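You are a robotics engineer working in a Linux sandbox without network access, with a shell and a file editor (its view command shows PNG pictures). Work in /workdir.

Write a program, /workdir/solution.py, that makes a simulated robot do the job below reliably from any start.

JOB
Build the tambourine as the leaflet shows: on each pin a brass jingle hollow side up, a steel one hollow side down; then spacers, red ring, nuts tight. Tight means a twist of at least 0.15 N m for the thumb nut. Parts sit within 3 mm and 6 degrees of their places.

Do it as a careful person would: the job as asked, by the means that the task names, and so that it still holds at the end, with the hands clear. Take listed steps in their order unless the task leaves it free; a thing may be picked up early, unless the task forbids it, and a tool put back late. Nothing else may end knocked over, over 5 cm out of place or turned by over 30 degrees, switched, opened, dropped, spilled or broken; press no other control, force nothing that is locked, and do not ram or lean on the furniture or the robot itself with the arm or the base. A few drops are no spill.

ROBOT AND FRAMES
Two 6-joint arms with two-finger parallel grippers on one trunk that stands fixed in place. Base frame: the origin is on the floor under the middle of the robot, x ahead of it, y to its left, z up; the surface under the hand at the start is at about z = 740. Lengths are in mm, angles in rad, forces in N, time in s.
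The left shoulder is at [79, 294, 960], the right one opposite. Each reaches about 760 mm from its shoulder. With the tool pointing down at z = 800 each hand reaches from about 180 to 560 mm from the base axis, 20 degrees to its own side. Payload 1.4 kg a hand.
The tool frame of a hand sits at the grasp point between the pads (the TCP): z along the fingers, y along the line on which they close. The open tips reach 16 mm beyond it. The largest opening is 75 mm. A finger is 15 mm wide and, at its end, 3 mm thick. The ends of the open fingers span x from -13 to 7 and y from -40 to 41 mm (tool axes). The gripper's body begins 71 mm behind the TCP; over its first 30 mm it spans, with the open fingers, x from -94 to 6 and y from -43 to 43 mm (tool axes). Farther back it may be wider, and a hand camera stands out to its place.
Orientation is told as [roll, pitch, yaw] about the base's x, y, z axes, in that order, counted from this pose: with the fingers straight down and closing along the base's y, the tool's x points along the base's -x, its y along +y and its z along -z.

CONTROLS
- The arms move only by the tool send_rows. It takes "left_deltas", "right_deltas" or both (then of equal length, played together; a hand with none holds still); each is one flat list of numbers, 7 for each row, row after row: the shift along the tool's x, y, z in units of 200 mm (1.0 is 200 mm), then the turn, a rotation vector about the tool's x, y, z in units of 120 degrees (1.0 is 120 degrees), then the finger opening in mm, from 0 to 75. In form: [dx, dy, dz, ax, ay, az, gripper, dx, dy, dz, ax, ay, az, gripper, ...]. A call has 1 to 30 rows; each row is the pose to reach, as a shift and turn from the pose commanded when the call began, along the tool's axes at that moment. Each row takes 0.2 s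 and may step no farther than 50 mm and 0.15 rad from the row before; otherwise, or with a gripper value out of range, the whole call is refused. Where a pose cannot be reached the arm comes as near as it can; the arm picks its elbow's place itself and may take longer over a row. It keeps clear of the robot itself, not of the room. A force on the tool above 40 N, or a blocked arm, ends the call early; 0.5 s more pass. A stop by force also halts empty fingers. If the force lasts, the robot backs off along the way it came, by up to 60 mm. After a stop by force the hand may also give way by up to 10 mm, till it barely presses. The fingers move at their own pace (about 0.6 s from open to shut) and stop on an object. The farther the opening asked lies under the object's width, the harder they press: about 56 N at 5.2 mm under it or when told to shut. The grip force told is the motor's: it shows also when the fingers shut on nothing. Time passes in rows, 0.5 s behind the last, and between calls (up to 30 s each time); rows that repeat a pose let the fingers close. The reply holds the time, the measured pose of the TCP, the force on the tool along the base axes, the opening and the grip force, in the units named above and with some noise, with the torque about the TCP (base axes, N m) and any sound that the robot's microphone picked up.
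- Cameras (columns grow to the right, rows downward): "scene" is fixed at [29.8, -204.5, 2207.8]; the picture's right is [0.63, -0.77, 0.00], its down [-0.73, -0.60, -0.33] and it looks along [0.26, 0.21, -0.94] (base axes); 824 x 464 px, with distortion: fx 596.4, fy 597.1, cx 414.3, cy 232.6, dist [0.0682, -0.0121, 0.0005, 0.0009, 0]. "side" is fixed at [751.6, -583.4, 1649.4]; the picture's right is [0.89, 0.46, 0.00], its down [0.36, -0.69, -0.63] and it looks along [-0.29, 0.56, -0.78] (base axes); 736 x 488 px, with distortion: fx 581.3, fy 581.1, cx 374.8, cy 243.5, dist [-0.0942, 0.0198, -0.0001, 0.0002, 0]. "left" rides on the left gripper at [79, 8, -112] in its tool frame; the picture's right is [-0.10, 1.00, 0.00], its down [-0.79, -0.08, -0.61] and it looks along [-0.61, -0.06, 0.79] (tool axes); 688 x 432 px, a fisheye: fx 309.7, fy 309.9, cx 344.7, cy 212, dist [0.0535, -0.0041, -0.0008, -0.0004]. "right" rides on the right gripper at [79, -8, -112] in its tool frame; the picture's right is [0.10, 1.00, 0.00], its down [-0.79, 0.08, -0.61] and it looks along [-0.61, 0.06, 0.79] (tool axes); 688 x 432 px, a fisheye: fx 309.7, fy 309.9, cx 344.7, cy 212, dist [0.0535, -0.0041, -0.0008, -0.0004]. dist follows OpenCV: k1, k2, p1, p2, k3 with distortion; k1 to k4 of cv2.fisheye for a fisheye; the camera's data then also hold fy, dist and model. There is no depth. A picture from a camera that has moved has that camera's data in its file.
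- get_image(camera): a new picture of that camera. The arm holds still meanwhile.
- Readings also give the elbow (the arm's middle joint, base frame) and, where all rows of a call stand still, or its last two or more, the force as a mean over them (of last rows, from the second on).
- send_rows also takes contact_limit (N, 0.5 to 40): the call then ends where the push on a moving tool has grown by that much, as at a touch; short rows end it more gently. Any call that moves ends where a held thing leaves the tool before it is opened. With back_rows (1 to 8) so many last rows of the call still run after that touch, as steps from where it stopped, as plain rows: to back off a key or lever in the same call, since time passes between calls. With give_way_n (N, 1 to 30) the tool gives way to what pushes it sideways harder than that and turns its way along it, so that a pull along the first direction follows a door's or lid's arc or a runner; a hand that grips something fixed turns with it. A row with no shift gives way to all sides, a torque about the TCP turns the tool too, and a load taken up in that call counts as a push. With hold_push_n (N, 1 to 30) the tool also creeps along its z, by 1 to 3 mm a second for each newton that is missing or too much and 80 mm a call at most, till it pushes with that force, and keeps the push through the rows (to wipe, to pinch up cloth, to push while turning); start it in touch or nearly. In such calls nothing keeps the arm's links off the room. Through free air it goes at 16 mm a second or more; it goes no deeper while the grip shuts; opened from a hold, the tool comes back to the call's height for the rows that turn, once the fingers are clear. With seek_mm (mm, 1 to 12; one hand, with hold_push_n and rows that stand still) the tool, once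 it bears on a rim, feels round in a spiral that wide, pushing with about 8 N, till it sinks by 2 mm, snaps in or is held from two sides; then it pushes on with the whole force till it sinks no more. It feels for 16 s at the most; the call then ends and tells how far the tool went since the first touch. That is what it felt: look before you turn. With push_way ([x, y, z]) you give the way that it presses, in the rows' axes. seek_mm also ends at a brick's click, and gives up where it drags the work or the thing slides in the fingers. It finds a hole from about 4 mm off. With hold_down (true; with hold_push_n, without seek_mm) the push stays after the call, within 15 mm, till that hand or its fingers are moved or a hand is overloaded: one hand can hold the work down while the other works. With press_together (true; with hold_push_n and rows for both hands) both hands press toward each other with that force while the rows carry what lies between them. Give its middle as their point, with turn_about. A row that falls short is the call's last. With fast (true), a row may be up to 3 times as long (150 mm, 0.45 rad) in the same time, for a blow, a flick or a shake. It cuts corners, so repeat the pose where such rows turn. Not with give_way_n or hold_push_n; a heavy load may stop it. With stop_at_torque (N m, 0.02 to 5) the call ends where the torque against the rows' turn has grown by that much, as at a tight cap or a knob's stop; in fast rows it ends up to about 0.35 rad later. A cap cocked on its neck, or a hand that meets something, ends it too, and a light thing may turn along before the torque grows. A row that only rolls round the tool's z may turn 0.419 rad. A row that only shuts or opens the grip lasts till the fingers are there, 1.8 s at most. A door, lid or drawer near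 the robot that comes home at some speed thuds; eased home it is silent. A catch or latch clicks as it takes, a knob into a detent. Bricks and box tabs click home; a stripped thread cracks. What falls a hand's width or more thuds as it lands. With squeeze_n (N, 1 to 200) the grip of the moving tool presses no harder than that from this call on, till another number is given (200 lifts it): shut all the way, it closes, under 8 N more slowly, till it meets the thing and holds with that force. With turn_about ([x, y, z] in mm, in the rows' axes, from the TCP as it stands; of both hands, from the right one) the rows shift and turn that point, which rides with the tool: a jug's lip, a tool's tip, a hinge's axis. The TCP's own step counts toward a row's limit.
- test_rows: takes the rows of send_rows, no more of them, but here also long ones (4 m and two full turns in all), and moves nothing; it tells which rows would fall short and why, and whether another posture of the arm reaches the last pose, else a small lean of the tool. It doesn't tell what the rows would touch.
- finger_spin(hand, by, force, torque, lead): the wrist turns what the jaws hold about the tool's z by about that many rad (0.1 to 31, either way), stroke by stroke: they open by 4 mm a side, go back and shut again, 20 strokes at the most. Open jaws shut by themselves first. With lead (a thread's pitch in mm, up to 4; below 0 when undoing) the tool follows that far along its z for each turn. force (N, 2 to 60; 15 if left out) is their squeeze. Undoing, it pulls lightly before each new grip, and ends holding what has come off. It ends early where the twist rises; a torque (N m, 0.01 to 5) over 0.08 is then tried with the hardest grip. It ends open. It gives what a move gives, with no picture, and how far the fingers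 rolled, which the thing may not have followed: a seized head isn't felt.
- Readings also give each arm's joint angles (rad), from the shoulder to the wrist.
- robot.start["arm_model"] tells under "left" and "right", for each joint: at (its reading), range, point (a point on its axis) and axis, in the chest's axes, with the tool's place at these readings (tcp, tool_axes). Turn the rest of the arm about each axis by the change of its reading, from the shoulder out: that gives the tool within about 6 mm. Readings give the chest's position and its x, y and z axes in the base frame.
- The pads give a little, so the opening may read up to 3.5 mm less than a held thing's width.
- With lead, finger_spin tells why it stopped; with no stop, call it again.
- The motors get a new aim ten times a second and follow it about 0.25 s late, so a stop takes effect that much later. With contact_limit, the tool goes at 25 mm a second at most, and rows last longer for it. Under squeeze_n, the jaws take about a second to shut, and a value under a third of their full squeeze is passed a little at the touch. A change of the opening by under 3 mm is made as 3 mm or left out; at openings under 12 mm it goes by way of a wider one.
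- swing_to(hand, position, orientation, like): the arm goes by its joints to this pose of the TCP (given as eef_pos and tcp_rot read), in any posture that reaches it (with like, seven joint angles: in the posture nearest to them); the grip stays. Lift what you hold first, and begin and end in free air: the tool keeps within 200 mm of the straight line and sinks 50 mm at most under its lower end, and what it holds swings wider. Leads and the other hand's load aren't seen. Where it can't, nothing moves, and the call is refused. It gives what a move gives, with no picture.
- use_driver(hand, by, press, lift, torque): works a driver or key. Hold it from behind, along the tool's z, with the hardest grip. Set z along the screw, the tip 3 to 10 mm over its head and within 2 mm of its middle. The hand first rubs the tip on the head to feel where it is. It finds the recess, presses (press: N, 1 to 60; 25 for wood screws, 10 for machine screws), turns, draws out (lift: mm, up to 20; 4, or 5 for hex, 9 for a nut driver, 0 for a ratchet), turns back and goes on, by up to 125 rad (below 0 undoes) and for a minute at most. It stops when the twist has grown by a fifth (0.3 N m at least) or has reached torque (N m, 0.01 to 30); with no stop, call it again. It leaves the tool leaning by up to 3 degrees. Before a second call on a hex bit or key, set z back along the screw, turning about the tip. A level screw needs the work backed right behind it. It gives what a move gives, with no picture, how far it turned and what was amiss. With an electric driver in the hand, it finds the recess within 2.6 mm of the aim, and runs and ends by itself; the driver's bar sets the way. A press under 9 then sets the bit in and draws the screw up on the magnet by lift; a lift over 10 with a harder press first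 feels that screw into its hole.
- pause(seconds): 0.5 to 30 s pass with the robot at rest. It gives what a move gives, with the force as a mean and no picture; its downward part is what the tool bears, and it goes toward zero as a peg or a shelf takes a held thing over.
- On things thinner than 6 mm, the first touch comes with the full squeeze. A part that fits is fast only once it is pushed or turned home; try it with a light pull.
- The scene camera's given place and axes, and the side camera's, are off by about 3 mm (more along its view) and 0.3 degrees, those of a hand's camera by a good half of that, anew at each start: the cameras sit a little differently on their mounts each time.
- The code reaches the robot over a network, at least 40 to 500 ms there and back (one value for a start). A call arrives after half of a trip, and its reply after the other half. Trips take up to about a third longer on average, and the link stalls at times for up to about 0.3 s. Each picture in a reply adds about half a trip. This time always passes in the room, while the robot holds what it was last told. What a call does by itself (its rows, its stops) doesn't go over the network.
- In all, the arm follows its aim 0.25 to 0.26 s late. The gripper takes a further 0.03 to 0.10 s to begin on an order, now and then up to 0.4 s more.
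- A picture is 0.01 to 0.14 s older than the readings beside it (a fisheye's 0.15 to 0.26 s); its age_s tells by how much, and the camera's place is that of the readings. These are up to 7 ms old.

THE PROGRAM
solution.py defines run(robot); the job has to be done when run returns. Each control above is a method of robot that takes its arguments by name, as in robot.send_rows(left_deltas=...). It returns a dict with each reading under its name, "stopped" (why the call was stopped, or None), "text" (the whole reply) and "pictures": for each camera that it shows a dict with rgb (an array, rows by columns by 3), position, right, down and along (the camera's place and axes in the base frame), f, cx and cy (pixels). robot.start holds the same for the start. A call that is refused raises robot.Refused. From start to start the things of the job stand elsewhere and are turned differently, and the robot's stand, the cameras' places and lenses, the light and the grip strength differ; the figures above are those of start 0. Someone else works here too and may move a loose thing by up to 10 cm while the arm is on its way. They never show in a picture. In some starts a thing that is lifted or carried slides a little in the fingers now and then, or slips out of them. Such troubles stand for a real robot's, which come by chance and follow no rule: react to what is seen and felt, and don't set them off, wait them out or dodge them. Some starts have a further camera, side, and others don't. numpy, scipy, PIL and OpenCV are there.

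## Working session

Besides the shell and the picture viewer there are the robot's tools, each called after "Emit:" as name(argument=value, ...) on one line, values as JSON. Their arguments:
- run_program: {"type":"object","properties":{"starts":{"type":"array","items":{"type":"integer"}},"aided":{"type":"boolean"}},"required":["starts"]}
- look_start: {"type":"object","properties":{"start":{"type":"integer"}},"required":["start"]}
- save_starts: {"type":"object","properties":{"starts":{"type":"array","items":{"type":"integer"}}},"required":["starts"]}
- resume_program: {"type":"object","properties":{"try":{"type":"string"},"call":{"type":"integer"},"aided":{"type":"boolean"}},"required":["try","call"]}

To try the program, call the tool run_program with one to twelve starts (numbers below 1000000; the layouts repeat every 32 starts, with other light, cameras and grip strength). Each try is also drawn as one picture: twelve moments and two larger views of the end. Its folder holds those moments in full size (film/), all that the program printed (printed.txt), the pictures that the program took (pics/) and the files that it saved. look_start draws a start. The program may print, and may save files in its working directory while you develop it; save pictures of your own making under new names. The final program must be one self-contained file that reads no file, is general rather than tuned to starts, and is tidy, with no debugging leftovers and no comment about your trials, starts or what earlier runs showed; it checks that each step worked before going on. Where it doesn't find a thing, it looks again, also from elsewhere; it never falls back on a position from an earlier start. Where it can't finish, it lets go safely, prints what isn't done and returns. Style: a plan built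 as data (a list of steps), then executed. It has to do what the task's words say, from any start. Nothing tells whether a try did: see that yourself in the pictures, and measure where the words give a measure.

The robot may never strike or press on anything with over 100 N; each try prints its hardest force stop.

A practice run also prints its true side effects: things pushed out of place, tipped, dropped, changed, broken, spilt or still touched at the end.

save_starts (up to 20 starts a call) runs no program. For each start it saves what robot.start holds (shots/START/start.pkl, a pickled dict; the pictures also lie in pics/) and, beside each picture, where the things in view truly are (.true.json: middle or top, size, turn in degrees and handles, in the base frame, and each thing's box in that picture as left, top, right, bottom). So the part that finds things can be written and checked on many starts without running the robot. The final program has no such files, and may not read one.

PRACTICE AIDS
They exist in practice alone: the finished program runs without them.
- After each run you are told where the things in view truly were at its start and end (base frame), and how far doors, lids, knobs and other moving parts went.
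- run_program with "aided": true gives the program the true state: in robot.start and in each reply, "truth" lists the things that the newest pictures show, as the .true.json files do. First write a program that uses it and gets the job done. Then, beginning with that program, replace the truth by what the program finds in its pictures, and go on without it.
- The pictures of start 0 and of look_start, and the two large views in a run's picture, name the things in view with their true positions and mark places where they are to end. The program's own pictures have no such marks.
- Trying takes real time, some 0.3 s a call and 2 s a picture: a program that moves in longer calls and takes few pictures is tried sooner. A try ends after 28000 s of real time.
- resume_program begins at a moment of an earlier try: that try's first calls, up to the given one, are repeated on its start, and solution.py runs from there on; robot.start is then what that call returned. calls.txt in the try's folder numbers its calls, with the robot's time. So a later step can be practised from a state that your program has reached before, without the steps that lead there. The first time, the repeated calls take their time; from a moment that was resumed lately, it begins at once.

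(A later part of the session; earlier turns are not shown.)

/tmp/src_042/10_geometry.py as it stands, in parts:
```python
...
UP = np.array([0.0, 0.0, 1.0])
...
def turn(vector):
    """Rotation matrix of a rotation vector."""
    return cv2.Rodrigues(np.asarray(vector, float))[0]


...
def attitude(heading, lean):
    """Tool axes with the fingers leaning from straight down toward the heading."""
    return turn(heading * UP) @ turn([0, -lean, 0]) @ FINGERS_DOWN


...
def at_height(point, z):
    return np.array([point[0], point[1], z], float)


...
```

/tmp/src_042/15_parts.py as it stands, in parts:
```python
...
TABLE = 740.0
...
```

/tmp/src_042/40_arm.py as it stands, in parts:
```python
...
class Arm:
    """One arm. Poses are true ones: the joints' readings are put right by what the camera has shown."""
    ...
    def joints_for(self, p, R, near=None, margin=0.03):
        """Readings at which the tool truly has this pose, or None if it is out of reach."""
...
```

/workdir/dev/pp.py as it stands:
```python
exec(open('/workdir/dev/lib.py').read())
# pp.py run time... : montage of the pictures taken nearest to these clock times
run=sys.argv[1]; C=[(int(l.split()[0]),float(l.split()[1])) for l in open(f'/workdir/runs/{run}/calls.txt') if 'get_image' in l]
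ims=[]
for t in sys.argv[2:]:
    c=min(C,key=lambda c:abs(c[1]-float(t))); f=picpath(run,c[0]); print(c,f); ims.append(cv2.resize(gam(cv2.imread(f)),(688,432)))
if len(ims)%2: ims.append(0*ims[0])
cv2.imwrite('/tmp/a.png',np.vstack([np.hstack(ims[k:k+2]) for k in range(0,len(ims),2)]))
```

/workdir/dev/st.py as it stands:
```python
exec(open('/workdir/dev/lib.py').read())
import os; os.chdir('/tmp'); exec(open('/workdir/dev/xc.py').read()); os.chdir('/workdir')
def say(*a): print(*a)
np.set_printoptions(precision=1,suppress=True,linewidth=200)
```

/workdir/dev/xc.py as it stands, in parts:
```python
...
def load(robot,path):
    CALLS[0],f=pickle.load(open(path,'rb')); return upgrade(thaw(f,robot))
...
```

Emit:
run_program(starts=[38,90,50,52,54,56,57,59,62,63,44,45])

```text
start 38: the program ran to its end; ended at 1848 s after 824 calls; force stops 0; side effects: none; picture: runs/042_start38/film.png
truly, at the start (base frame, mm): pin ring middle [512.0, 142.0, 763.0], turned -95.0 degrees; top ring middle [576.0, 472.0, 745.0], turned 19.0 degrees; brass jingle middle [347.0, -57.0, 761.0], turned -93.0 degrees; steel jingle middle [503.0, -66.0, 761.0], turned -93.0 degrees; brass jingle middle [343.0, -134.0, 761.0], turned -93.0 degrees; steel jingle middle [498.0, -144.0, 761.0], turned -93.0 degrees; brass jingle middle [338.0, -212.0, 761.0], turned -93.0 degrees; steel jingle middle [494.0, -222.0, 761.0], turned -93.0 degrees; brass jingle middle [425.0, -61.0, 761.0], turned -93.0 degrees; steel jingle middle [581.0, -70.0, 761.0], turned -93.0 degrees; brass jingle middle [421.0, -139.0, 761.0], turned -93.0 degrees; steel jingle middle [576.0, -148.0, 761.0], turned -93.0 degrees; brass jingle middle [416.0, -217.0, 761.0], turned -93.0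 degrees; steel jingle middle [572.0, -226.0, 761.0], turned -93.0 degrees; spacer middle [728.0, 64.0, 748.0], turned -96.0 degrees; spacer middle [375.0, 238.0, 748.0], turned 31.0 degrees
truly, at the end (base frame, mm): pin ring middle [339.0, 103.0, 763.0], turned -79.0 degrees; top ring middle [339.0, 103.0, 773.0], turned 161.0 degrees; brass jingle middle [395.0, 170.0, 755.0], turned -97.0 degrees; steel jingle middle [252.0, 116.0, 760.0], turned -12.0 degrees; brass jingle middle [264.0, 57.0, 755.0], turned -168.0 degrees; steel jingle middle [338.0, 190.0, 760.0], turned -20.0 degrees; brass jingle middle [252.0, 116.0, 755.0], turned 3.0 degrees; steel jingle middle [395.0, 171.0, 760.0], turned -92.0 degrees; brass jingle middle [338.0, 191.0, 755.0], turned -178.0 degrees; steel jingle middle [416.0, 60.0, 760.0], turned -10.0 degrees; brass jingle middle [415.0, 59.0, 755.0], turned -19.0 degrees; steel jingle middle [370.0, 20.0, 760.0], turned -3.0 degrees; brass jingle middle [370.0, 21.0, 755.0], turned -151.0 degrees; steel jingle middle [264.0, 57.0, 760.0], turned 5.0 degrees; spacer middle [311.0, 20.0, 760.0], turned -58.0 degrees; spacer middle [426.0, 119.0, 760.0], turned -94.0 degrees

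start 90: the program ran to its end; ended at 1538 s after 726 calls; force stops 0; side effects: none; picture: runs/042_start90/film.png
truly, at the start (base frame, mm): pin ring middle [555.0, 143.0, 763.0], turned -87.0 degrees; top ring middle [637.0, 404.0, 745.0], turned 77.0 degrees; brass jingle middle [410.0, -26.0, 761.0], turned -95.0 degrees; steel jingle middle [566.0, -39.0, 761.0], turned -95.0 degrees; brass jingle middle [404.0, -104.0, 761.0], turned -95.0 degrees; steel jingle middle [559.0, -117.0, 761.0], turned -95.0 degrees; brass jingle middle [398.0, -182.0, 761.0], turned -95.0 degrees; steel jingle middle [553.0, -195.0, 761.0], turned -95.0 degrees; brass jingle middle [488.0, -33.0, 761.0], turned -95.0 degrees; steel jingle middle [644.0, -46.0, 761.0], turned -95.0 degrees; brass jingle middle [482.0, -111.0, 761.0], turned -95.0 degrees; steel jingle middle [637.0, -123.0, 761.0], turned -95.0 degrees; brass jingle middle [475.0, -188.0, 761.0], turned -95.0 degrees; steel jingle middle [631.0, -201.0, 761.0], turned -95.0 degrees; spacer middle [404.0, 472.0, 748.0], turned 127.0 degrees; spacer middle [714.0, 203.0, 748.0], turned -44.0 degrees
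truly, at the end (base frame, mm): pin ring middle [332.0, 126.0, 763.0], turned -79.0 degrees; top ring middle [332.0, 126.0, 773.0], turned 41.0 degrees; steel jingle middle [244.0, 140.0, 760.0], turned 29.0 degrees; steel jingle middle [331.0, 214.0, 760.0], turned -98.0 degrees; steel jingle middle [388.0, 194.0, 760.0], turned -60.0 degrees; brass jingle middle [409.0, 83.0, 755.0], turned -86.0 degrees; steel jingle middle [408.0, 83.0, 760.0], turned -159.0 degrees; brass jingle middle [362.0, 44.0, 755.0], turned 31.0 degrees; steel jingle middle [363.0, 45.0, 760.0], turned 31.0 degrees; brass jingle middle [256.0, 81.0, 755.0], turned -8.0 degrees; steel jingle middle [256.0, 81.0, 760.0], turned 2.0 degrees; spacer middle [418.0, 143.0, 760.0], turned -20.0 degrees; spacer middle [303.0, 43.0, 760.0], turned 5.0 degrees; spacer middle [274.0, 193.0, 760.0], turned 90.0 degrees; thumb nut middle [741.0, 588.0, 748.0], turned 136.0 degrees; thumb nut middle [274.0, 193.0, 786.0], turned -178.0 degrees
screw a nut tight on stud 6: the fingers missed the nut
screw a nut tight on stud 6: the left hand cannot reach [732. 580. 761.]
screw a nut tight on stud 6: the left hand cannot reach [732. 580. 761.]
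screw a nut tight on stud 6: the left hand cannot reach [732. 580. 761.]
screw a nut tight on stud 6: the left hand cannot reach [732. 580. 761.]
screw a nut tight on stud 6: the left hand cannot reach [732. 580. 761.]
screw a nut tight on stud 6: the left hand cannot reach [732. 580. 761.]
screw a nut tight on stud 6: the left hand cannot reach [732. 580. 761.]

start 50: the program ran to its end; ended at 1740 s after 836 calls; force stops 0; side effects: none; picture: runs/042_start50/film.png
truly, at the start (base frame, mm): pin ring middle [593.0, 92.0, 763.0], turned 85.0 degrees; top ring middle [635.0, 337.0, 745.0], turned -105.0 degrees; brass jingle middle [409.0, -126.0, 761.0], turned -92.0 degrees; steel jingle middle [565.0, -130.0, 761.0], turned -92.0 degrees; brass jingle middle [407.0, -204.0, 761.0], turned -92.0 degrees; steel jingle middle [563.0, -208.0, 761.0], turned -92.0 degrees; brass jingle middle [405.0, -282.0, 761.0], turned -92.0 degrees; steel jingle middle [561.0, -286.0, 761.0], turned -92.0 degrees; brass jingle middle [487.0, -128.0, 761.0], turned -92.0 degrees; steel jingle middle [643.0, -132.0, 761.0], turned -92.0 degrees; brass jingle middle [485.0, -206.0, 761.0], turned -92.0 degrees; steel jingle middle [641.0, -210.0, 761.0], turned -92.0 degrees; brass jingle middle [483.0, -284.0, 761.0], turned -92.0 degrees; steel jingle middle [639.0, -288.0, 761.0], turned -92.0 degrees; spacer middle [410.0, 536.0, 748.0], turned -136.0 degrees; spacer middle [578.0, 562.0, 748.0], turned -65.0 degrees
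truly, at the end (base frame, mm): pin ring middle [337.0, 50.0, 763.0], turned 42.0 degrees; top ring middle [337.0, 50.0, 773.0], turned 42.0 degrees; brass jingle middle [250.0, 62.0, 755.0], turned -20.0 degrees; steel jingle middle [250.0, 62.0, 760.0], turned 1.0 degrees; brass jingle middle [333.0, 138.0, 755.0], turned -152.0 degrees; steel jingle middle [333.0, 137.0, 760.0], turned -44.0 degrees; brass jingle middle [391.0, 119.0, 755.0], turned -92.0 degrees; steel jingle middle [391.0, 119.0, 760.0], turned -99.0 degrees; brass jingle middle [414.0, 9.0, 755.0], turned -5.0 degrees; steel jingle middle [414.0, 9.0, 760.0], turned -4.0 degrees; brass jingle middle [370.0, -32.0, 755.0], turned -160.0 degrees; steel jingle middle [370.0, -32.0, 760.0], turned 1.0 degrees; brass jingle middle [262.0, 3.0, 755.0], turned -131.0 degrees; steel jingle middle [262.0, 3.0, 760.0], turned 15.0 degrees; spacer middle [278.0, 115.0, 760.0], turned 62.0 degrees; spacer middle [310.0, -33.0, 760.0], turned -67.0 degrees
put a steel jingle on pin 1: the steel jingle is not where it was seen

start 52: the program ran to its end; ended at 2167 s after 943 calls; force stops 0; side effects: none; picture: runs/042_start52/film.png
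truly, at the start (base frame, mm): pin ring middle [520.0, 101.0, 763.0], turned 155.0 degrees; top ring middle [563.0, 361.0, 745.0], turned -91.0 degrees; brass jingle middle [293.0, -75.0, 761.0], turned -91.0 degrees; steel jingle middle [449.0, -77.0, 761.0], turned -91.0 degrees; brass jingle middle [292.0, -153.0, 761.0], turned -91.0 degrees; steel jingle middle [448.0, -155.0, 761.0], turned -91.0 degrees; brass jingle middle [291.0, -231.0, 761.0], turned -91.0 degrees; steel jingle middle [447.0, -233.0, 761.0], turned -91.0 degrees; brass jingle middle [371.0, -76.0, 761.0], turned -91.0 degrees; steel jingle middle [527.0, -78.0, 761.0], turned -91.0 degrees; brass jingle middle [370.0, -154.0, 761.0], turned -91.0 degrees; steel jingle middle [526.0, -156.0, 761.0], turned -91.0 degrees; brass jingle middle [369.0, -232.0, 761.0], turned -91.0 degrees; steel jingle middle [525.0, -234.0, 761.0], turned -91.0 degrees; spacer middle [690.0, 167.0, 748.0], turned 11.0 degrees; spacer middle [619.0, 600.0, 748.0], turned -113.0 degrees
truly, at the end (base frame, mm): pin ring middle [341.0, 86.0, 763.0], turned 164.0 degrees; top ring middle [341.0, 86.0, 773.0], turned -76.0 degrees; steel jingle middle [392.0, 158.0, 760.0], turned -125.0 degrees; brass jingle middle [267.0, 37.0, 755.0], turned -159.0 degrees; steel jingle middle [254.0, 95.0, 760.0], turned -2.0 degrees; brass jingle middle [254.0, 95.0, 755.0], turned -11.0 degrees; steel jingle middle [335.0, 173.0, 760.0], turned -1.0 degrees; steel jingle middle [419.0, 48.0, 760.0], turned -9.0 degrees; brass jingle middle [419.0, 48.0, 755.0], turned -170.0 degrees; steel jingle middle [377.0, 5.0, 760.0], turned -57.0 degrees; brass jingle middle [376.0, 6.0, 755.0], turned -153.0 degrees; steel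 jingle middle [268.0, 36.0, 760.0], turned -60.0 degrees; spacer middle [316.0, 2.0, 760.0], turned 51.0 degrees; spacer middle [280.0, 150.0, 760.0], turned 107.0 degrees; spacer middle [426.0, 108.0, 760.0], turned 5.0 degrees; thumb nut middle [280.0, 150.0, 786.0], turned 17.0 degrees
put a steel jingle on pin 5: the steel jingle does not go onto post 5
put a steel jingle on pin 5: the steel jingle does not show between the fingers

start 54: the program ran to its end; ended at 707 s after 354 calls; force stops 0; side effects: none; picture: runs/042_start54/film.png
truly, at the start (base frame, mm): pin ring middle [656.0, -38.0, 763.0], turned 89.0 degrees; top ring middle [556.0, 186.0, 745.0], turned -95.0 degrees; brass jingle middle [414.0, -239.0, 761.0], turned -91.0 degrees; steel jingle middle [570.0, -241.0, 761.0], turned -91.0 degrees; brass jingle middle [413.0, -317.0, 761.0], turned -91.0 degrees; steel jingle middle [569.0, -319.0, 761.0], turned -91.0 degrees; brass jingle middle [412.0, -395.0, 761.0], turned -91.0 degrees; steel jingle middle [568.0, -397.0, 761.0], turned -91.0 degrees; brass jingle middle [492.0, -240.0, 761.0], turned -91.0 degrees; steel jingle middle [648.0, -242.0, 761.0], turned -91.0 degrees; brass jingle middle [491.0, -318.0, 761.0], turned -91.0 degrees; steel jingle middle [647.0, -320.0, 761.0], turned -91.0 degrees; brass jingle middle [490.0, -396.0, 761.0], turned -91.0 degrees; steel jingle middle [646.0, -398.0, 761.0], turned -91.0 degrees; spacer middle [504.0, 48.0, 748.0], turned 29.0 degrees; spacer middle [528.0, 356.0, 748.0], turned -62.0 degrees
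truly, at the end (base frame, mm): pin ring middle [331.0, 46.0, 763.0], turned 38.0 degrees; top ring middle [556.0, 186.0, 745.0], turned -95.0 degrees; steel jingle middle [334.0, 133.0, 760.0], turned -115.0 degrees; brass jingle middle [389.0, 111.0, 755.0], turned 13.0 degrees; steel jingle middle [390.0, 111.0, 760.0], turned 23.0 degrees; brass jingle middle [245.0, 63.0, 755.0], turned 31.0 degrees; steel jingle middle [244.0, 63.0, 760.0], turned 31.0 degrees; brass jingle middle [357.0, -39.0, 755.0], turned -152.0 degrees; steel jingle middle [357.0, -39.0, 760.0], turned 32.0 degrees; brass jingle middle [252.0, 4.0, 755.0], turned -136.0 degrees; steel jingle middle [253.0, 4.0, 760.0], turned 19.0 degrees; brass jingle middle [405.0, -2.0, 755.0], turned 26.0 degrees; steel jingle middle [405.0, -2.0, 760.0], turned 27.0 degrees; spacer middle [504.0, 48.0, 748.0], turned 29.0 degrees; spacer middle [528.0, 356.0, 748.0], turned -62.0 degrees; spacer middle [401.0, 362.0, 748.0], turned -28.0 degrees
put a spacer on stud 0: the spacer at [166. 401. 748.] is out of reach
put a spacer on stud 0: the spacer at [166. 402. 748.] is out of reach
put a spacer on stud 0: the spacer at [166. 403. 748.] is out of reach
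put a spacer on stud 0: the spacer at [166. 402. 748.] is out of reach
put a spacer on stud 0: the spacer at [166. 402. 748.] is out of reach
put a spacer on stud 0: the spacer at [166. 402. 748.] is out of reach
put a spacer on stud 0: the spacer at [166. 403. 748.] is out of reach
put a spacer on stud 0: the spacer at [166. 403. 748.] is out of reach

start 56: the program ran to its end; ended at 2383 s after 969 calls; force stops 0; side effects: none; picture: runs/042_start56/film.png
truly, at the start (base frame, mm): pin ring middle [517.0, 71.0, 763.0], turned 173.0 degrees; top ring middle [580.0, 295.0, 745.0], turned -90.0 degrees; brass jingle middle [367.0, -133.0, 761.0], turned -101.0 degrees; steel jingle middle [521.0, -163.0, 761.0], turned -101.0 degrees; brass jingle middle [352.0, -210.0, 761.0], turned -101.0 degrees; steel jingle middle [506.0, -240.0, 761.0], turned -101.0 degrees; brass jingle middle [338.0, -286.0, 761.0], turned -101.0 degrees; steel jingle middle [491.0, -316.0, 761.0], turned -101.0 degrees; brass jingle middle [444.0, -148.0, 761.0], turned -101.0 degrees; steel jingle middle [597.0, -178.0, 761.0], turned -101.0 degrees; brass jingle middle [429.0, -225.0, 761.0], turned -101.0 degrees; steel jingle middle [582.0, -255.0, 761.0], turned -101.0 degrees; brass jingle middle [414.0, -301.0, 761.0], turned -101.0 degrees; steel jingle middle [567.0, -331.0, 761.0], turned -101.0 degrees; spacer middle [362.0, 243.0, 748.0], turned 98.0 degrees; spacer middle [440.0, 252.0, 748.0], turned 4.0 degrees
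truly, at the end (base frame, mm): pin ring middle [339.0, 42.0, 763.0], turned 161.0 degrees; top ring middle [339.0, 42.0, 773.0], turned -79.0 degrees; brass jingle middle [263.0, -4.0, 755.0], turned 61.0 degrees; steel jingle middle [251.0, 55.0, 760.0], turned -105.0 degrees; brass jingle middle [337.0, 129.0, 755.0], turned -162.0 degrees; steel jingle middle [337.0, 129.0, 760.0], turned -152.0 degrees; brass jingle middle [393.0, 110.0, 755.0], turned -2.0 degrees; steel jingle middle [393.0, 110.0, 760.0], turned -4.0 degrees; brass jingle middle [415.0, -1.0, 755.0], turned -24.0 degrees; steel jingle middle [415.0, -1.0, 760.0], turned -8.0 degrees; brass jingle middle [370.0, -41.0, 755.0], turned -163.0 degrees; steel jingle middle [370.0, -41.0, 760.0], turned -2.0 degrees; brass jingle middle [251.0, 55.0, 755.0], turned -8.0 degrees; steel jingle middle [263.0, -4.0, 760.0], turned 10.0 degrees; spacer middle [425.0, 59.0, 760.0], turned 12.0 degrees; spacer middle [310.0, -42.0, 760.0], turned 28.0 degrees
put a brass jingle on pin 5: the right hand stopped: stopped in row 4 (right hand): the held thing left the tool; the commanded pose is now the measured one
put a brass jingle on pin 5: the left hand is held up on its way to [312. -25. 759.]
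put a brass jingle on pin 5: the right hand is held up on its way to [312. -16. 761.]
put a brass jingle on pin 5: the fingers are held up beside the brass jingle

start 57: the program ran to its end; ended at 1988 s after 900 calls; force stops 0; side effects: none; picture: runs/042_start57/film.png
truly, at the start (base frame, mm): pin ring middle [551.0, 92.0, 763.0], turned -85.0 degrees; top ring middle [725.0, 426.0, 745.0], turned 83.0 degrees; brass jingle middle [375.0, -162.0, 761.0], turned -67.0 degrees; steel jingle middle [518.0, -101.0, 761.0], turned -67.0 degrees; brass jingle middle [405.0, -234.0, 761.0], turned -67.0 degrees; steel jingle middle [549.0, -173.0, 761.0], turned -67.0 degrees; brass jingle middle [436.0, -306.0, 761.0], turned -67.0 degrees; steel jingle middle [580.0, -245.0, 761.0], turned -67.0 degrees; brass jingle middle [447.0, -132.0, 761.0], turned -67.0 degrees; steel jingle middle [590.0, -71.0, 761.0], turned -67.0 degrees; brass jingle middle [477.0, -204.0, 761.0], turned -67.0 degrees; steel jingle middle [621.0, -142.0, 761.0], turned -67.0 degrees; brass jingle middle [508.0, -275.0, 761.0], turned -67.0 degrees; steel jingle middle [651.0, -214.0, 761.0], turned -67.0 degrees; spacer middle [580.0, 227.0, 748.0], turned 109.0 degrees; spacer middle [408.0, 193.0, 748.0], turned -155.0 degrees
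truly, at the end (base frame, mm): pin ring middle [322.0, 75.0, 763.0], turned -53.0 degrees; top ring middle [323.0, 75.0, 773.0], turned 67.0 degrees; steel jingle middle [343.0, 161.0, 760.0], turned -31.0 degrees; brass jingle middle [284.0, 154.0, 755.0], turned -90.0 degrees; steel jingle middle [283.0, 154.0, 760.0], turned 22.0 degrees; brass jingle middle [238.0, 50.0, 755.0], turned 53.0 degrees; steel jingle middle [238.0, 50.0, 760.0], turned 50.0 degrees; brass jingle middle [274.0, 2.0, 755.0], turned -113.0 degrees; steel jingle middle [274.0, 1.0, 760.0], turned 36.0 degrees; brass jingle middle [387.0, 15.0, 755.0], turned -102.0 degrees; steel jingle middle [387.0, 15.0, 760.0], turned 55.0 degrees; brass jingle middle [411.0, 70.0, 755.0], turned -141.0 degrees; steel jingle middle [411.0, 70.0, 760.0], turned 44.0 degrees; spacer middle [332.0, -13.0, 760.0], turned 173.0 degrees; spacer middle [242.0, 110.0, 760.0], turned -77.0 degrees; spacer middle [392.0, 128.0, 760.0], turned -113.0 degrees
put a brass jingle on pin 8: the right hand stopped: stopped in row 5 (right hand): the held thing left the tool; the commanded pose is now the measured one
put a steel jingle on pin 8: the steel jingle does not show between the fingers
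screw a nut tight on stud 3: the tambourine is not where it was

start 59: the program ran to its end; ended at 2119 s after 896 calls; force stops 0; side effects: none; picture: runs/042_start59/film.png
truly, at the start (base frame, mm): pin ring middle [496.0, 115.0, 763.0], turned -78.0 degrees; top ring middle [578.0, 356.0, 745.0], turned -91.0 degrees; brass jingle middle [423.0, -80.0, 761.0], turned -87.0 degrees; steel jingle middle [579.0, -70.0, 761.0], turned -87.0 degrees; brass jingle middle [427.0, -158.0, 761.0], turned -87.0 degrees; steel jingle middle [583.0, -148.0, 761.0], turned -87.0 degrees; brass jingle middle [432.0, -235.0, 761.0], turned -87.0 degrees; steel jingle middle [588.0, -226.0, 761.0], turned -87.0 degrees; brass jingle middle [501.0, -75.0, 761.0], turned -87.0 degrees; steel jingle middle [656.0, -66.0, 761.0], turned -87.0 degrees; brass jingle middle [505.0, -153.0, 761.0], turned -87.0 degrees; steel jingle middle [661.0, -144.0, 761.0], turned -87.0 degrees; brass jingle middle [510.0, -231.0, 761.0], turned -87.0 degrees; steel jingle middle [666.0, -221.0, 761.0], turned -87.0 degrees; spacer middle [647.0, 131.0, 748.0], turned 5.0 degrees; spacer middle [340.0, 54.0, 748.0], turned -177.0 degrees
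truly, at the end (base frame, mm): pin ring middle [331.0, 44.0, 763.0], turned -78.0 degrees; top ring middle [331.0, 44.0, 773.0], turned -78.0 degrees; brass jingle middle [244.0, 56.0, 755.0], turned -15.0 degrees; steel jingle middle [244.0, 56.0, 760.0], turned 44.0 degrees; brass jingle middle [328.0, 131.0, 755.0], turned -111.0 degrees; steel jingle middle [328.0, 131.0, 760.0], turned -121.0 degrees; brass jingle middle [385.0, 113.0, 755.0], turned -95.0 degrees; steel jingle middle [385.0, 113.0, 760.0], turned -94.0 degrees; steel jingle middle [408.0, 2.0, 760.0], turned -5.0 degrees; brass jingle middle [364.0, -38.0, 755.0], turned -65.0 degrees; steel jingle middle [363.0, -38.0, 760.0], turned -160.0 degrees; brass jingle middle [256.0, -3.0, 755.0], turned 158.0 degrees; steel jingle middle [256.0, -4.0, 760.0], turned -155.0 degrees; spacer middle [304.0, -40.0, 760.0], turned 55.0 degrees; spacer middle [272.0, 109.0, 760.0], turned 103.0 degrees; spacer middle [417.0, 62.0, 760.0], turned -158.0 degrees
put a spacer on stud 6: the spacer is not where it was seen

start 62: the program ran to its end; ended at 2451 s after 1015 calls; force stops 0; side effects: none; picture: runs/042_start62/film.png
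truly, at the start (base frame, mm): pin ring middle [574.0, 43.0, 763.0], turned -93.0 degrees; top ring middle [579.0, 430.0, 745.0], turned -92.0 degrees; brass jingle middle [404.0, -197.0, 761.0], turned -83.0 degrees; steel jingle middle [559.0, -177.0, 761.0], turned -83.0 degrees; brass jingle middle [414.0, -274.0, 761.0], turned -83.0 degrees; steel jingle middle [569.0, -254.0, 761.0], turned -83.0 degrees; brass jingle middle [424.0, -351.0, 761.0], turned -83.0 degrees; steel jingle middle [578.0, -332.0, 761.0], turned -83.0 degrees; brass jingle middle [481.0, -187.0, 761.0], turned -83.0 degrees; steel jingle middle [636.0, -167.0, 761.0], turned -83.0 degrees; brass jingle middle [491.0, -264.0, 761.0], turned -83.0 degrees; steel jingle middle [646.0, -244.0, 761.0], turned -83.0 degrees; brass jingle middle [501.0, -341.0, 761.0], turned -83.0 degrees; steel jingle middle [656.0, -322.0, 761.0], turned -83.0 degrees; spacer middle [609.0, 201.0, 748.0], turned -134.0 degrees; spacer middle [513.0, 564.0, 748.0], turned -12.0 degrees
truly, at the end (base frame, mm): pin ring middle [337.0, 44.0, 763.0], turned -77.0 degrees; top ring middle [337.0, 44.0, 773.0], turned 43.0 degrees; brass jingle middle [333.0, 132.0, 755.0], turned -141.0 degrees; steel jingle middle [333.0, 132.0, 760.0], turned -33.0 degrees; brass jingle middle [390.0, 114.0, 755.0], turned -89.0 degrees; steel jingle middle [390.0, 114.0, 760.0], turned 22.0 degrees; brass jingle middle [250.0, 55.0, 755.0], turned 25.0 degrees; steel jingle middle [250.0, 55.0, 760.0], turned 25.0 degrees; brass jingle middle [372.0, -36.0, 755.0], turned -148.0 degrees; steel jingle middle [371.0, -37.0, 760.0], turned 9.0 degrees; brass jingle middle [263.0, -4.0, 755.0], turned -124.0 degrees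; steel jingle middle [263.0, -4.0, 760.0], turned 21.0 degrees; brass jingle middle [415.0, 4.0, 755.0], turned 38.0 degrees; steel jingle middle [415.0, 4.0, 760.0], turned 28.0 degrees; spacer middle [312.0, -40.0, 760.0], turned -87.0 degrees; spacer middle [277.0, 108.0, 760.0], turned -152.0 degrees
put the red ring on: the red ring does not go onto the studs

start 63: the program ran to its end; ended at 1937 s after 860 calls; force stops 0; side effects: none; picture: runs/042_start63/film.png
truly, at the start (base frame, mm): pin ring middle [579.0, 53.0, 763.0], turned -79.0 degrees; top ring middle [543.0, 301.0, 745.0], turned -92.0 degrees; brass jingle middle [381.0, -123.0, 761.0], turned -112.0 degrees; steel jingle middle [526.0, -181.0, 761.0], turned -112.0 degrees; brass jingle middle [352.0, -196.0, 761.0], turned -112.0 degrees; steel jingle middle [497.0, -254.0, 761.0], turned -112.0 degrees; brass jingle middle [323.0, -268.0, 761.0], turned -112.0 degrees; steel jingle middle [468.0, -326.0, 761.0], turned -112.0 degrees; brass jingle middle [453.0, -152.0, 761.0], turned -112.0 degrees; steel jingle middle [598.0, -210.0, 761.0], turned -112.0 degrees; brass jingle middle [424.0, -225.0, 761.0], turned -112.0 degrees; steel jingle middle [569.0, -282.0, 761.0], turned -112.0 degrees; brass jingle middle [395.0, -297.0, 761.0], turned -112.0 degrees; steel jingle middle [540.0, -355.0, 761.0], turned -112.0 degrees; spacer middle [331.0, 431.0, 748.0], turned -176.0 degrees; spacer middle [396.0, 91.0, 748.0], turned -28.0 degrees
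truly, at the end (base frame, mm): pin ring middle [336.0, 47.0, 763.0], turned -83.0 degrees; top ring middle [336.0, 47.0, 773.0], turned -83.0 degrees; brass jingle middle [258.0, 6.0, 755.0], turned 177.0 degrees; steel jingle middle [250.0, 66.0, 760.0], turned -86.0 degrees; brass jingle middle [340.0, 134.0, 755.0], turned 169.0 degrees; steel jingle middle [340.0, 135.0, 760.0], turned -165.0 degrees; brass jingle middle [396.0, 111.0, 755.0], turned -128.0 degrees; steel jingle middle [395.0, 112.0, 760.0], turned -9.0 degrees; brass jingle middle [409.0, -1.0, 755.0], turned -32.0 degrees; steel jingle middle [409.0, -1.0, 760.0], turned -25.0 degrees; brass jingle middle [362.0, -37.0, 755.0], turned -180.0 degrees; steel jingle middle [362.0, -38.0, 760.0], turned -66.0 degrees; brass jingle middle [250.0, 66.0, 755.0], turned -14.0 degrees; steel jingle middle [257.0, 7.0, 760.0], turned -94.0 degrees; spacer middle [423.0, 58.0, 760.0], turned 32.0 degrees; spacer middle [301.0, -34.0, 760.0], turned 28.0 degrees

start 44: the program ran to its end; ended at 1912 s after 873 calls; force stops 0; side effects: none; picture: runs/042_start44/film.png
truly, at the start (base frame, mm): pin ring middle [474.0, -20.0, 763.0], turned 173.0 degrees; top ring middle [638.0, 370.0, 745.0], turned 7.0 degrees; brass jingle middle [377.0, -262.0, 761.0], turned -75.0 degrees; steel jingle middle [528.0, -221.0, 761.0], turned -75.0 degrees; brass jingle middle [397.0, -337.0, 761.0], turned -75.0 degrees; steel jingle middle [548.0, -296.0, 761.0], turned -75.0 degrees; brass jingle middle [418.0, -412.0, 761.0], turned -75.0 degrees; steel jingle middle [568.0, -372.0, 761.0], turned -75.0 degrees; brass jingle middle [452.0, -241.0, 761.0], turned -75.0 degrees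; steel jingle middle [603.0, -201.0, 761.0], turned -75.0 degrees; brass jingle middle [473.0, -317.0, 761.0], turned -75.0 degrees; steel jingle middle [623.0, -276.0, 761.0], turned -75.0 degrees; brass jingle middle [493.0, -392.0, 761.0], turned -75.0 degrees; steel jingle middle [644.0, -351.0, 761.0], turned -75.0 degrees; spacer middle [402.0, 145.0, 748.0], turned 122.0 degrees; spacer middle [610.0, -67.0, 748.0], turned 36.0 degrees
truly, at the end (base frame, mm): pin ring middle [340.0, 49.0, 763.0], turned 163.0 degrees; top ring middle [340.0, 48.0, 773.0], turned -77.0 degrees; brass jingle middle [392.0, 119.0, 755.0], turned 22.0 degrees; steel jingle middle [392.0, 119.0, 760.0], turned -77.0 degrees; brass jingle middle [334.0, 136.0, 755.0], turned -111.0 degrees; steel jingle middle [334.0, 136.0, 760.0], turned 177.0 degrees; brass jingle middle [253.0, 58.0, 755.0], turned 40.0 degrees; steel jingle middle [253.0, 58.0, 760.0], turned -68.0 degrees; brass jingle middle [266.0, -1.0, 755.0], turned -129.0 degrees; steel jingle middle [266.0, 0.0, 760.0], turned 23.0 degrees; brass jingle middle [374.0, -32.0, 755.0], turned -122.0 degrees; steel jingle middle [374.0, -32.0, 760.0], turned 31.0 degrees; brass jingle middle [418.0, 9.0, 755.0], turned 38.0 degrees; steel jingle middle [418.0, 9.0, 760.0], turned 29.0 degrees; spacer middle [425.0, 69.0, 760.0], turned 36.0 degrees; spacer middle [315.0, -35.0, 760.0], turned 131.0 degrees

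start 45: the program ran to its end; ended at 1102 s after 551 calls; force stops 0; side effects: none; picture: runs/042_start45/film.png
truly, at the start (base frame, mm): pin ring middle [528.0, 131.0, 763.0], turned -171.0 degrees; top ring middle [649.0, 598.0, 745.0], turned 164.0 degrees; brass jingle middle [352.0, -29.0, 761.0], turned -92.0 degrees; steel jingle middle [508.0, -34.0, 761.0], turned -92.0 degrees; brass jingle middle [349.0, -107.0, 761.0], turned -92.0 degrees; steel jingle middle [505.0, -112.0, 761.0], turned -92.0 degrees; brass jingle middle [347.0, -185.0, 761.0], turned -92.0 degrees; steel jingle middle [503.0, -190.0, 761.0], turned -92.0 degrees; brass jingle middle [430.0, -32.0, 761.0], turned -92.0 degrees; steel jingle middle [586.0, -37.0, 761.0], turned -92.0 degrees; brass jingle middle [427.0, -110.0, 761.0], turned -92.0 degrees; steel jingle middle [583.0, -115.0, 761.0], turned -92.0 degrees; brass jingle middle [425.0, -188.0, 761.0], turned -92.0 degrees; steel jingle middle [581.0, -193.0, 761.0], turned -92.0 degrees; spacer middle [475.0, 316.0, 748.0], turned 19.0 degrees; spacer middle [523.0, 399.0, 748.0], turned 144.0 degrees
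truly, at the end (base frame, mm): pin ring middle [346.0, 132.0, 763.0], turned 164.0 degrees; top ring middle [649.0, 598.0, 745.0], turned 164.0 degrees; brass jingle middle [397.0, 203.0, 755.0], turned -124.0 degrees; steel jingle middle [398.0, 204.0, 760.0], turned -131.0 degrees; steel jingle middle [259.0, 141.0, 760.0], turned -70.0 degrees; steel jingle middle [339.0, 220.0, 760.0], turned -81.0 degrees; brass jingle middle [425.0, 94.0, 755.0], turned -96.0 degrees; steel jingle middle [425.0, 93.0, 760.0], turned -6.0 degrees; brass jingle middle [382.0, 51.0, 755.0], turned 35.0 degrees; steel jingle middle [382.0, 51.0, 760.0], turned 38.0 degrees; brass jingle middle [273.0, 82.0, 755.0], turned -126.0 degrees; steel jingle middle [274.0, 81.0, 760.0], turned 4.0 degrees; spacer middle [432.0, 153.0, 760.0], turned -99.0 degrees; spacer middle [285.0, 195.0, 760.0], turned -33.0 degrees; spacer middle [323.0, 47.0, 760.0], turned -178.0 degrees; thumb nut middle [443.0, 669.0, 748.0], turned 99.0 degrees
put a brass jingle on pin 4: the brass jingle does not go onto post 4
put the red ring on: the left hand is held up on its way to [595. 574. 830.]
put the red ring on: the left hand is held up on its way to [569. 560. 880.]
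put the red ring on: the left hand is held up on its way to [569. 560. 880.]
put the red ring on: the left hand is held up on its way to [569. 560. 880.]
put the red ring on: the left hand is held up on its way to [569. 560. 880.]
put the red ring on: the left hand is held up on its way to [569. 560. 880.]
put the red ring on: the left hand is held up on its way to [515. 563. 825.]
put the red ring on: the left hand is held up on its way to [569. 560. 880.]
```

```bash
cd /workdir; grep -n "STEP put the red ring on 0" -A45 runs/042_start45/log.txt | cut -c1-260 | grep -v SAVED | head -48; grep -m3 overview runs/042_start54/log.txt | sed 's/.*spacer/spacer/' | cut -c1-300;  grep overview runs/042_start54/log.txt | tail -1| sed 's/.*spacer/spacer/' | cut -c1-300
```

```text
537:971 STEP put the red ring on 0 call 511
538-980   approach left [  0.5 -64.7 153.5 -60.2   1.2  -0.7] [-5.9 -3.2 -7. ]
539-980 holes [ 0.  0.  0.  2.  8. 15.  0.  0.] [0, 1, 3, 4, 5, 6, 7, 8] [ 8.6 -8.9 -1. ]
540-980   sight red ring 0.98 371 0.5 [650.4 606.8 745.3] [0.6 0.4] 14.5
541-985   approach left [  0.9   0.1 -32.1   9.6  -1.7   0.8] [5.9 2.3 8.5]
542-985 holes [ 0.  0.  0. 10. 18.  0.  0.] [0, 1, 4, 5, 6, 7, 8] [ 13.2 -18.6   0.5]
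543-985   sight red ring 0.98 353 0.6 [648.2 605.3 751.7] [ 1.3 -1.1] 14.4
544-993   approach left [  1.    1.1 -33.8   8.6   0.7   0.7] [7.  2.2 7.4]
545-993 holes [ 0.  0.  0.  4.  8. 12.  0.] [0, 1, 2, 3, 4, 5, 8] [0.2 0.  1.6]
546-993   sight red ring 0.99 318 0.1 [644.6 603.7 748.5] [ 0.4 -1.2] 94.4
547-1000   approach left [  2.1   1.6 -47.6  10.1   2.1   1.2] [ 8.3  3.3 14.4]
548-1000 TROUBLE the left hand is held up on its way to [595. 574. 830.]
549-1000 STEP put the red ring on 1 call 520
550-1003 overview {'red ring': [[649.0, 601.0]], 'nut': [[444.0, 672.0], [650.0, 315.0], [441.0, 430.0]]}
551-1013   approach left [   1.1 -118.6  160.6 -113.2    1.1    2.3] [ 7.4  3.3 23.2]
552-1013 TROUBLE the left hand is held up on its way to [569. 560. 880.]
553-1013 STEP put the red ring on 2 call 524
554-1017 overview {'red ring': [[649.0, 601.0]], 'nut': [[444.0, 672.0], [650.0, 315.0], [441.0, 430.0]]}
555-1026   approach left [   1.1 -102.4  151.5 -105.3   -1.9   -0.7] [ 6.5  2.4 16.6]
556-1026 TROUBLE the left hand is held up on its way to [569. 560. 880.]
557-1026 STEP put the red ring on 3 call 528
558-1030 overview {'red ring': [[649.0, 601.0]], 'nut': [[444.0, 672.0], [650.0, 315.0], [441.0, 430.0]]}
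559-1040   approach left [  2.2 -96.8 141.1 -86.4   1.3   4.2] [ 4.   0.7 15.5]
560-1040 TROUBLE the left hand is held up on its way to [569. 560. 880.]
561-1040 STEP put the red ring on 4 call 532
562-1044 overview {'red ring': [[649.0, 601.0]], 'nut': [[444.0, 672.0], [650.0, 315.0], [441.0, 430.0]]}
563-1053   approach left [   0.1 -110.6  160.9 -108.    -1.7    4.2] [ 5.9  2.5 18.4]
564-1053 TROUBLE the left hand is held up on its way to [569. 560. 880.]
565-1053 STEP put the red ring on 5 call 536
566-1057 overview {'red ring': [[649.0, 601.0]], 'nut': [[444.0, 672.0], [650.0, 315.0], [441.0, 429.0]]}
567-1066   approach left [   1.7 -117.7  151.1 -112.2   -2.1    0.4] [ 8.9  3.2 25.6]
568-1066 TROUBLE the left hand is held up on its way to [569. 560. 880.]
569-1066 STEP put the red ring on 6 call 540
570-1070 overview {'red ring': [[649.0, 601.0]], 'nut': [[444.0, 672.0], [650.0, 315.0], [441.0, 430.0]]}
571-1080   approach left [  2.6 -61.8 118.  -53.8   0.2  -0.7] [-1.3 -2.3  1.6]
572-1080 holes [ 1.  0.  0.  0.  4.  8. 15.  0.  0.] [0, 1, 2, 3, 4, 5, 6, 7, 8] [ 9.2 -7.6 -1.6]
573-1080   sight red ring 0.99 408 0.5 [647.5 605.  740. ] [0.5 1.1] 14.5
574-1086   approach left [  1.9   1.2 -69.4  14.5   0.    0.7] [13.4  6.1 18.5]
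575-1086 TROUBLE the left hand is held up on its way to [515. 563. 825.]
576-1086 STEP put the red ring on 7 call 546
577-1089 overview {'red ring': [[649.0, 601.0]], 'nut': [[444.0, 672.0], [650.0, 315.0], [441.0, 430.0]]}
578-1098   approach left [  -0.7 -124.7  189.7 -118.1    0.     0.3] [ 4.   2.6 17.9]
579-1098 TROUBLE the left hand is held up on its way to [569. 560. 880.]
580-1102 GAVE UP 19
spacer': [[406.0, 367.0], [510.0, 53.0], [533.0, 362.0], [166.0, 401.0]], 'nut': [[385.0, 407.0], [349.0, 240.0], [431.0, -42.0]]}
spacer': [[407.0, 367.0], [510.0, 53.0], [533.0, 362.0], [166.0, 402.0]], 'nut': [[385.0, 407.0], [349.0, 240.0], [406.0, 196.0]]}
spacer': [[407.0, 367.0], [510.0, 53.0], [533.0, 362.0], [166.0, 403.0]], 'nut': [[385.0, 408.0], [349.0, 240.0], [406.0, 196.0]]}
spacer': [[407.0, 367.0], [510.0, 53.0], [533.0, 362.0], [166.0, 403.0]], 'nut': [[385.0, 407.0], [349.0, 240.0], [406.0, 196.0], [167.0, -14.0]]}
```

```bash
cd /workdir; awk '/stud 6 0/{p=1} p' runs/042_start90/log.txt | awk '/nut tight on stud 6 0/{p=1} p' | grep -v overview | cut -c1-170 | head -24; python dev/pp.py 042_start45 $(grep -m1 "STEP put the red ring on 0" runs/042_start45/log.txt | awk '{print $1+12, $1+20}') $(grep -m1 "held up" runs/042_start45/log.txt | awk '{print $1, $1+12}')
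```

```text
1472 STEP screw a nut tight on stud 6 0 call 697
1484    lying 0.83 76 [-4.1  2.5 -1.1]
1484    lying 0.83 76 [ 5.3  1.8 -1. ]
1484   fetch left nut [729. 582.] lean 0.99 0.83 76 [-4.9  2.2 -0.8] None
1488   approach left [ 0.4 -2.2 -7.4  1.8 -2.2 -2.1] [1.7 0.2 4.3]
1488    lying 0.83 76 [2.8 3.5 1.2]
1488   around [ 1.4 -2.2  0. ]
1493   approach left [  2.7 -20.2  15.   -5.7   5.1   2.9] [ 2.  -0.5  8.5]
1493    lying 0.84 53 [-2.1 -0.2 -0.3]
1493   around [ 0.  -1.9  0.1]
1497   touch -2.0 [-5.  -2.1  1. ]
1497    lying 0.79 58 [-2.1  0.   3.2]
1499   closed 0.0 [-1.5  1.9 17.7]
1502 TROUBLE the fingers missed the nut
1502 STEP screw a nut tight on stud 6 1 call 710
1507 TROUBLE the left hand cannot reach [732. 580. 761.]
1507 STEP screw a nut tight on stud 6 2 call 714
1507 TROUBLE the left hand cannot reach [732. 580. 761.]
1507 STEP screw a nut tight on stud 6 3 call 716
1507 TROUBLE the left hand cannot reach [732. 580. 761.]
1507 STEP screw a nut tight on stud 6 4 call 718
1507 TROUBLE the left hand cannot reach [732. 580. 761.]
1507 STEP screw a nut tight on stud 6 5 call 720
1507 TROUBLE the left hand cannot reach [732. 580. 761.]
(516, 985.5) /workdir/runs/042_start45/pics/568_left.png
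(519, 993.1) /workdir/runs/042_start45/pics/572_left.png
(522, 1003.1) /workdir/runs/042_start45/pics/575_side.png
(526, 1016.7) /workdir/runs/042_start45/pics/579_side.png
```

View /tmp/a.png

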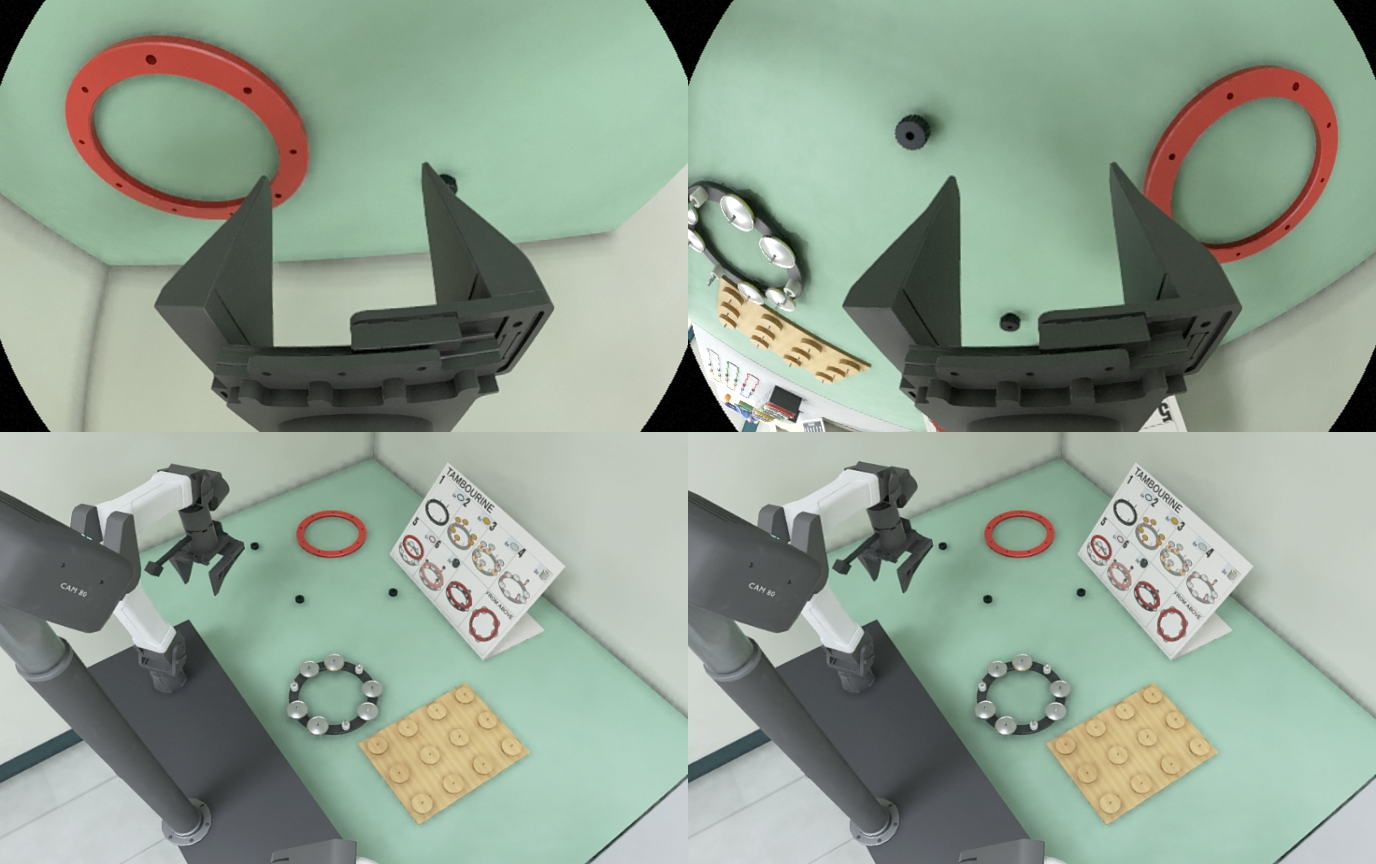

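```bash
cd /workdir; cat > dev/k2.py <<'E'
exec(open('/workdir/dev/st.py').read())
class Rb: pass
r=Rb(); r.start=pickle.load(open(f'shots/26/start.pkl','rb')); a=Arm(r,'left')
cam=np.array([[93,8+22,-103],[93,8-22,-103.]]); rail=np.array([[8,45,-63],[8,-45,-63],[-94,45,-63],[-94,-45,-63.]])
for roll in (0,.3,.5,.7,.9,-.5,-.7,-.9):
  for lean in np.arange(1.3,.8,-.01):
    R=attitude(0,lean)@turn(roll*UP); P=np.array([3,0,14.]); low=9.5+((np.vstack([cam,rail])-P)@R[2]).min()
    if low>0: break
  for d in np.arange(780,660,-1.):
    q=a.joints_for(at_height(a.shoulder+[d,0,0],TABLE+9.5)-R@P,R)
    if q is not None: break
  print(roll,'lean %.2f'%lean,d,'tilt of closing %.2f'%np.arcsin(R[2,1]),q.round(2))
E
python dev/k2.py; for s in 50 52 56 57 59 62 45; do echo == $s; grep -n TROUBLE runs/042_start$s/log.txt | cut -c1-120 | head -5; done
```

```text
0 lean 0.97 719.0 tilt of closing 0.00 [-0.   1.6  0.2  0.3  1.6 -0. ]
0.3 lean 0.97 720.0 tilt of closing 0.25 [ 0.   1.6  0.2  0.3  1.6 -0.3]
0.5 lean 1.00 726.0 tilt of closing 0.42 [ 0.   1.6  0.2  0.2  1.6 -0.5]
0.7 lean 1.05 735.0 tilt of closing 0.59 [ 0.1  1.6  0.3  0.1  1.6 -0.7]
0.9 lean 1.12 746.0 tilt of closing 0.78 [ 0.1  1.7  0.2  0.1  1.6 -0.9]
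-0.5 lean 0.96 720.0 tilt of closing -0.40 [-0.   1.6  0.2  0.3  1.5  0.5]
-0.7 lean 0.98 725.0 tilt of closing -0.56 [-0.1  1.6  0.3  0.2  1.5  0.7]
-0.9 lean 1.04 737.0 tilt of closing -0.74 [-0.1  1.7  0.2  0.2  1.5  0.9]
== 50
212:400 TROUBLE the steel jingle is not where it was seen
== 52
361:733 TROUBLE the steel jingle does not go onto post 5
365:744 TROUBLE the steel jingle does not show between the fingers
== 56
167:374 TROUBLE the right hand stopped: stopped in row 4 (right hand): the held thing left the tool; the commanded pose 
192:469 TROUBLE the left hand is held up on its way to [312. -25. 759.]
211:550 TROUBLE the right hand is held up on its way to [312. -16. 761.]
233:633 TROUBLE the fingers are held up beside the brass jingle
== 57
194:385 TROUBLE the right hand stopped: stopped in row 5 (right hand): the held thing left the tool; the commanded pose 
356:722 TROUBLE the steel jingle does not show between the fingers
628:1499 TROUBLE the tambourine is not where it was
== 59
440:989 TROUBLE the spacer is not where it was seen
== 62
562:1241 TROUBLE the red ring does not go onto the studs
== 45
210:380 TROUBLE the brass jingle does not go onto post 4
548:1000 TROUBLE the left hand is held up on its way to [595. 574. 830.]
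552:1013 TROUBLE the left hand is held up on its way to [569. 560. 880.]
556:1026 TROUBLE the left hand is held up on its way to [569. 560. 880.]
560:1040 TROUBLE the left hand is held up on its way to [569. 560. 880.]
```

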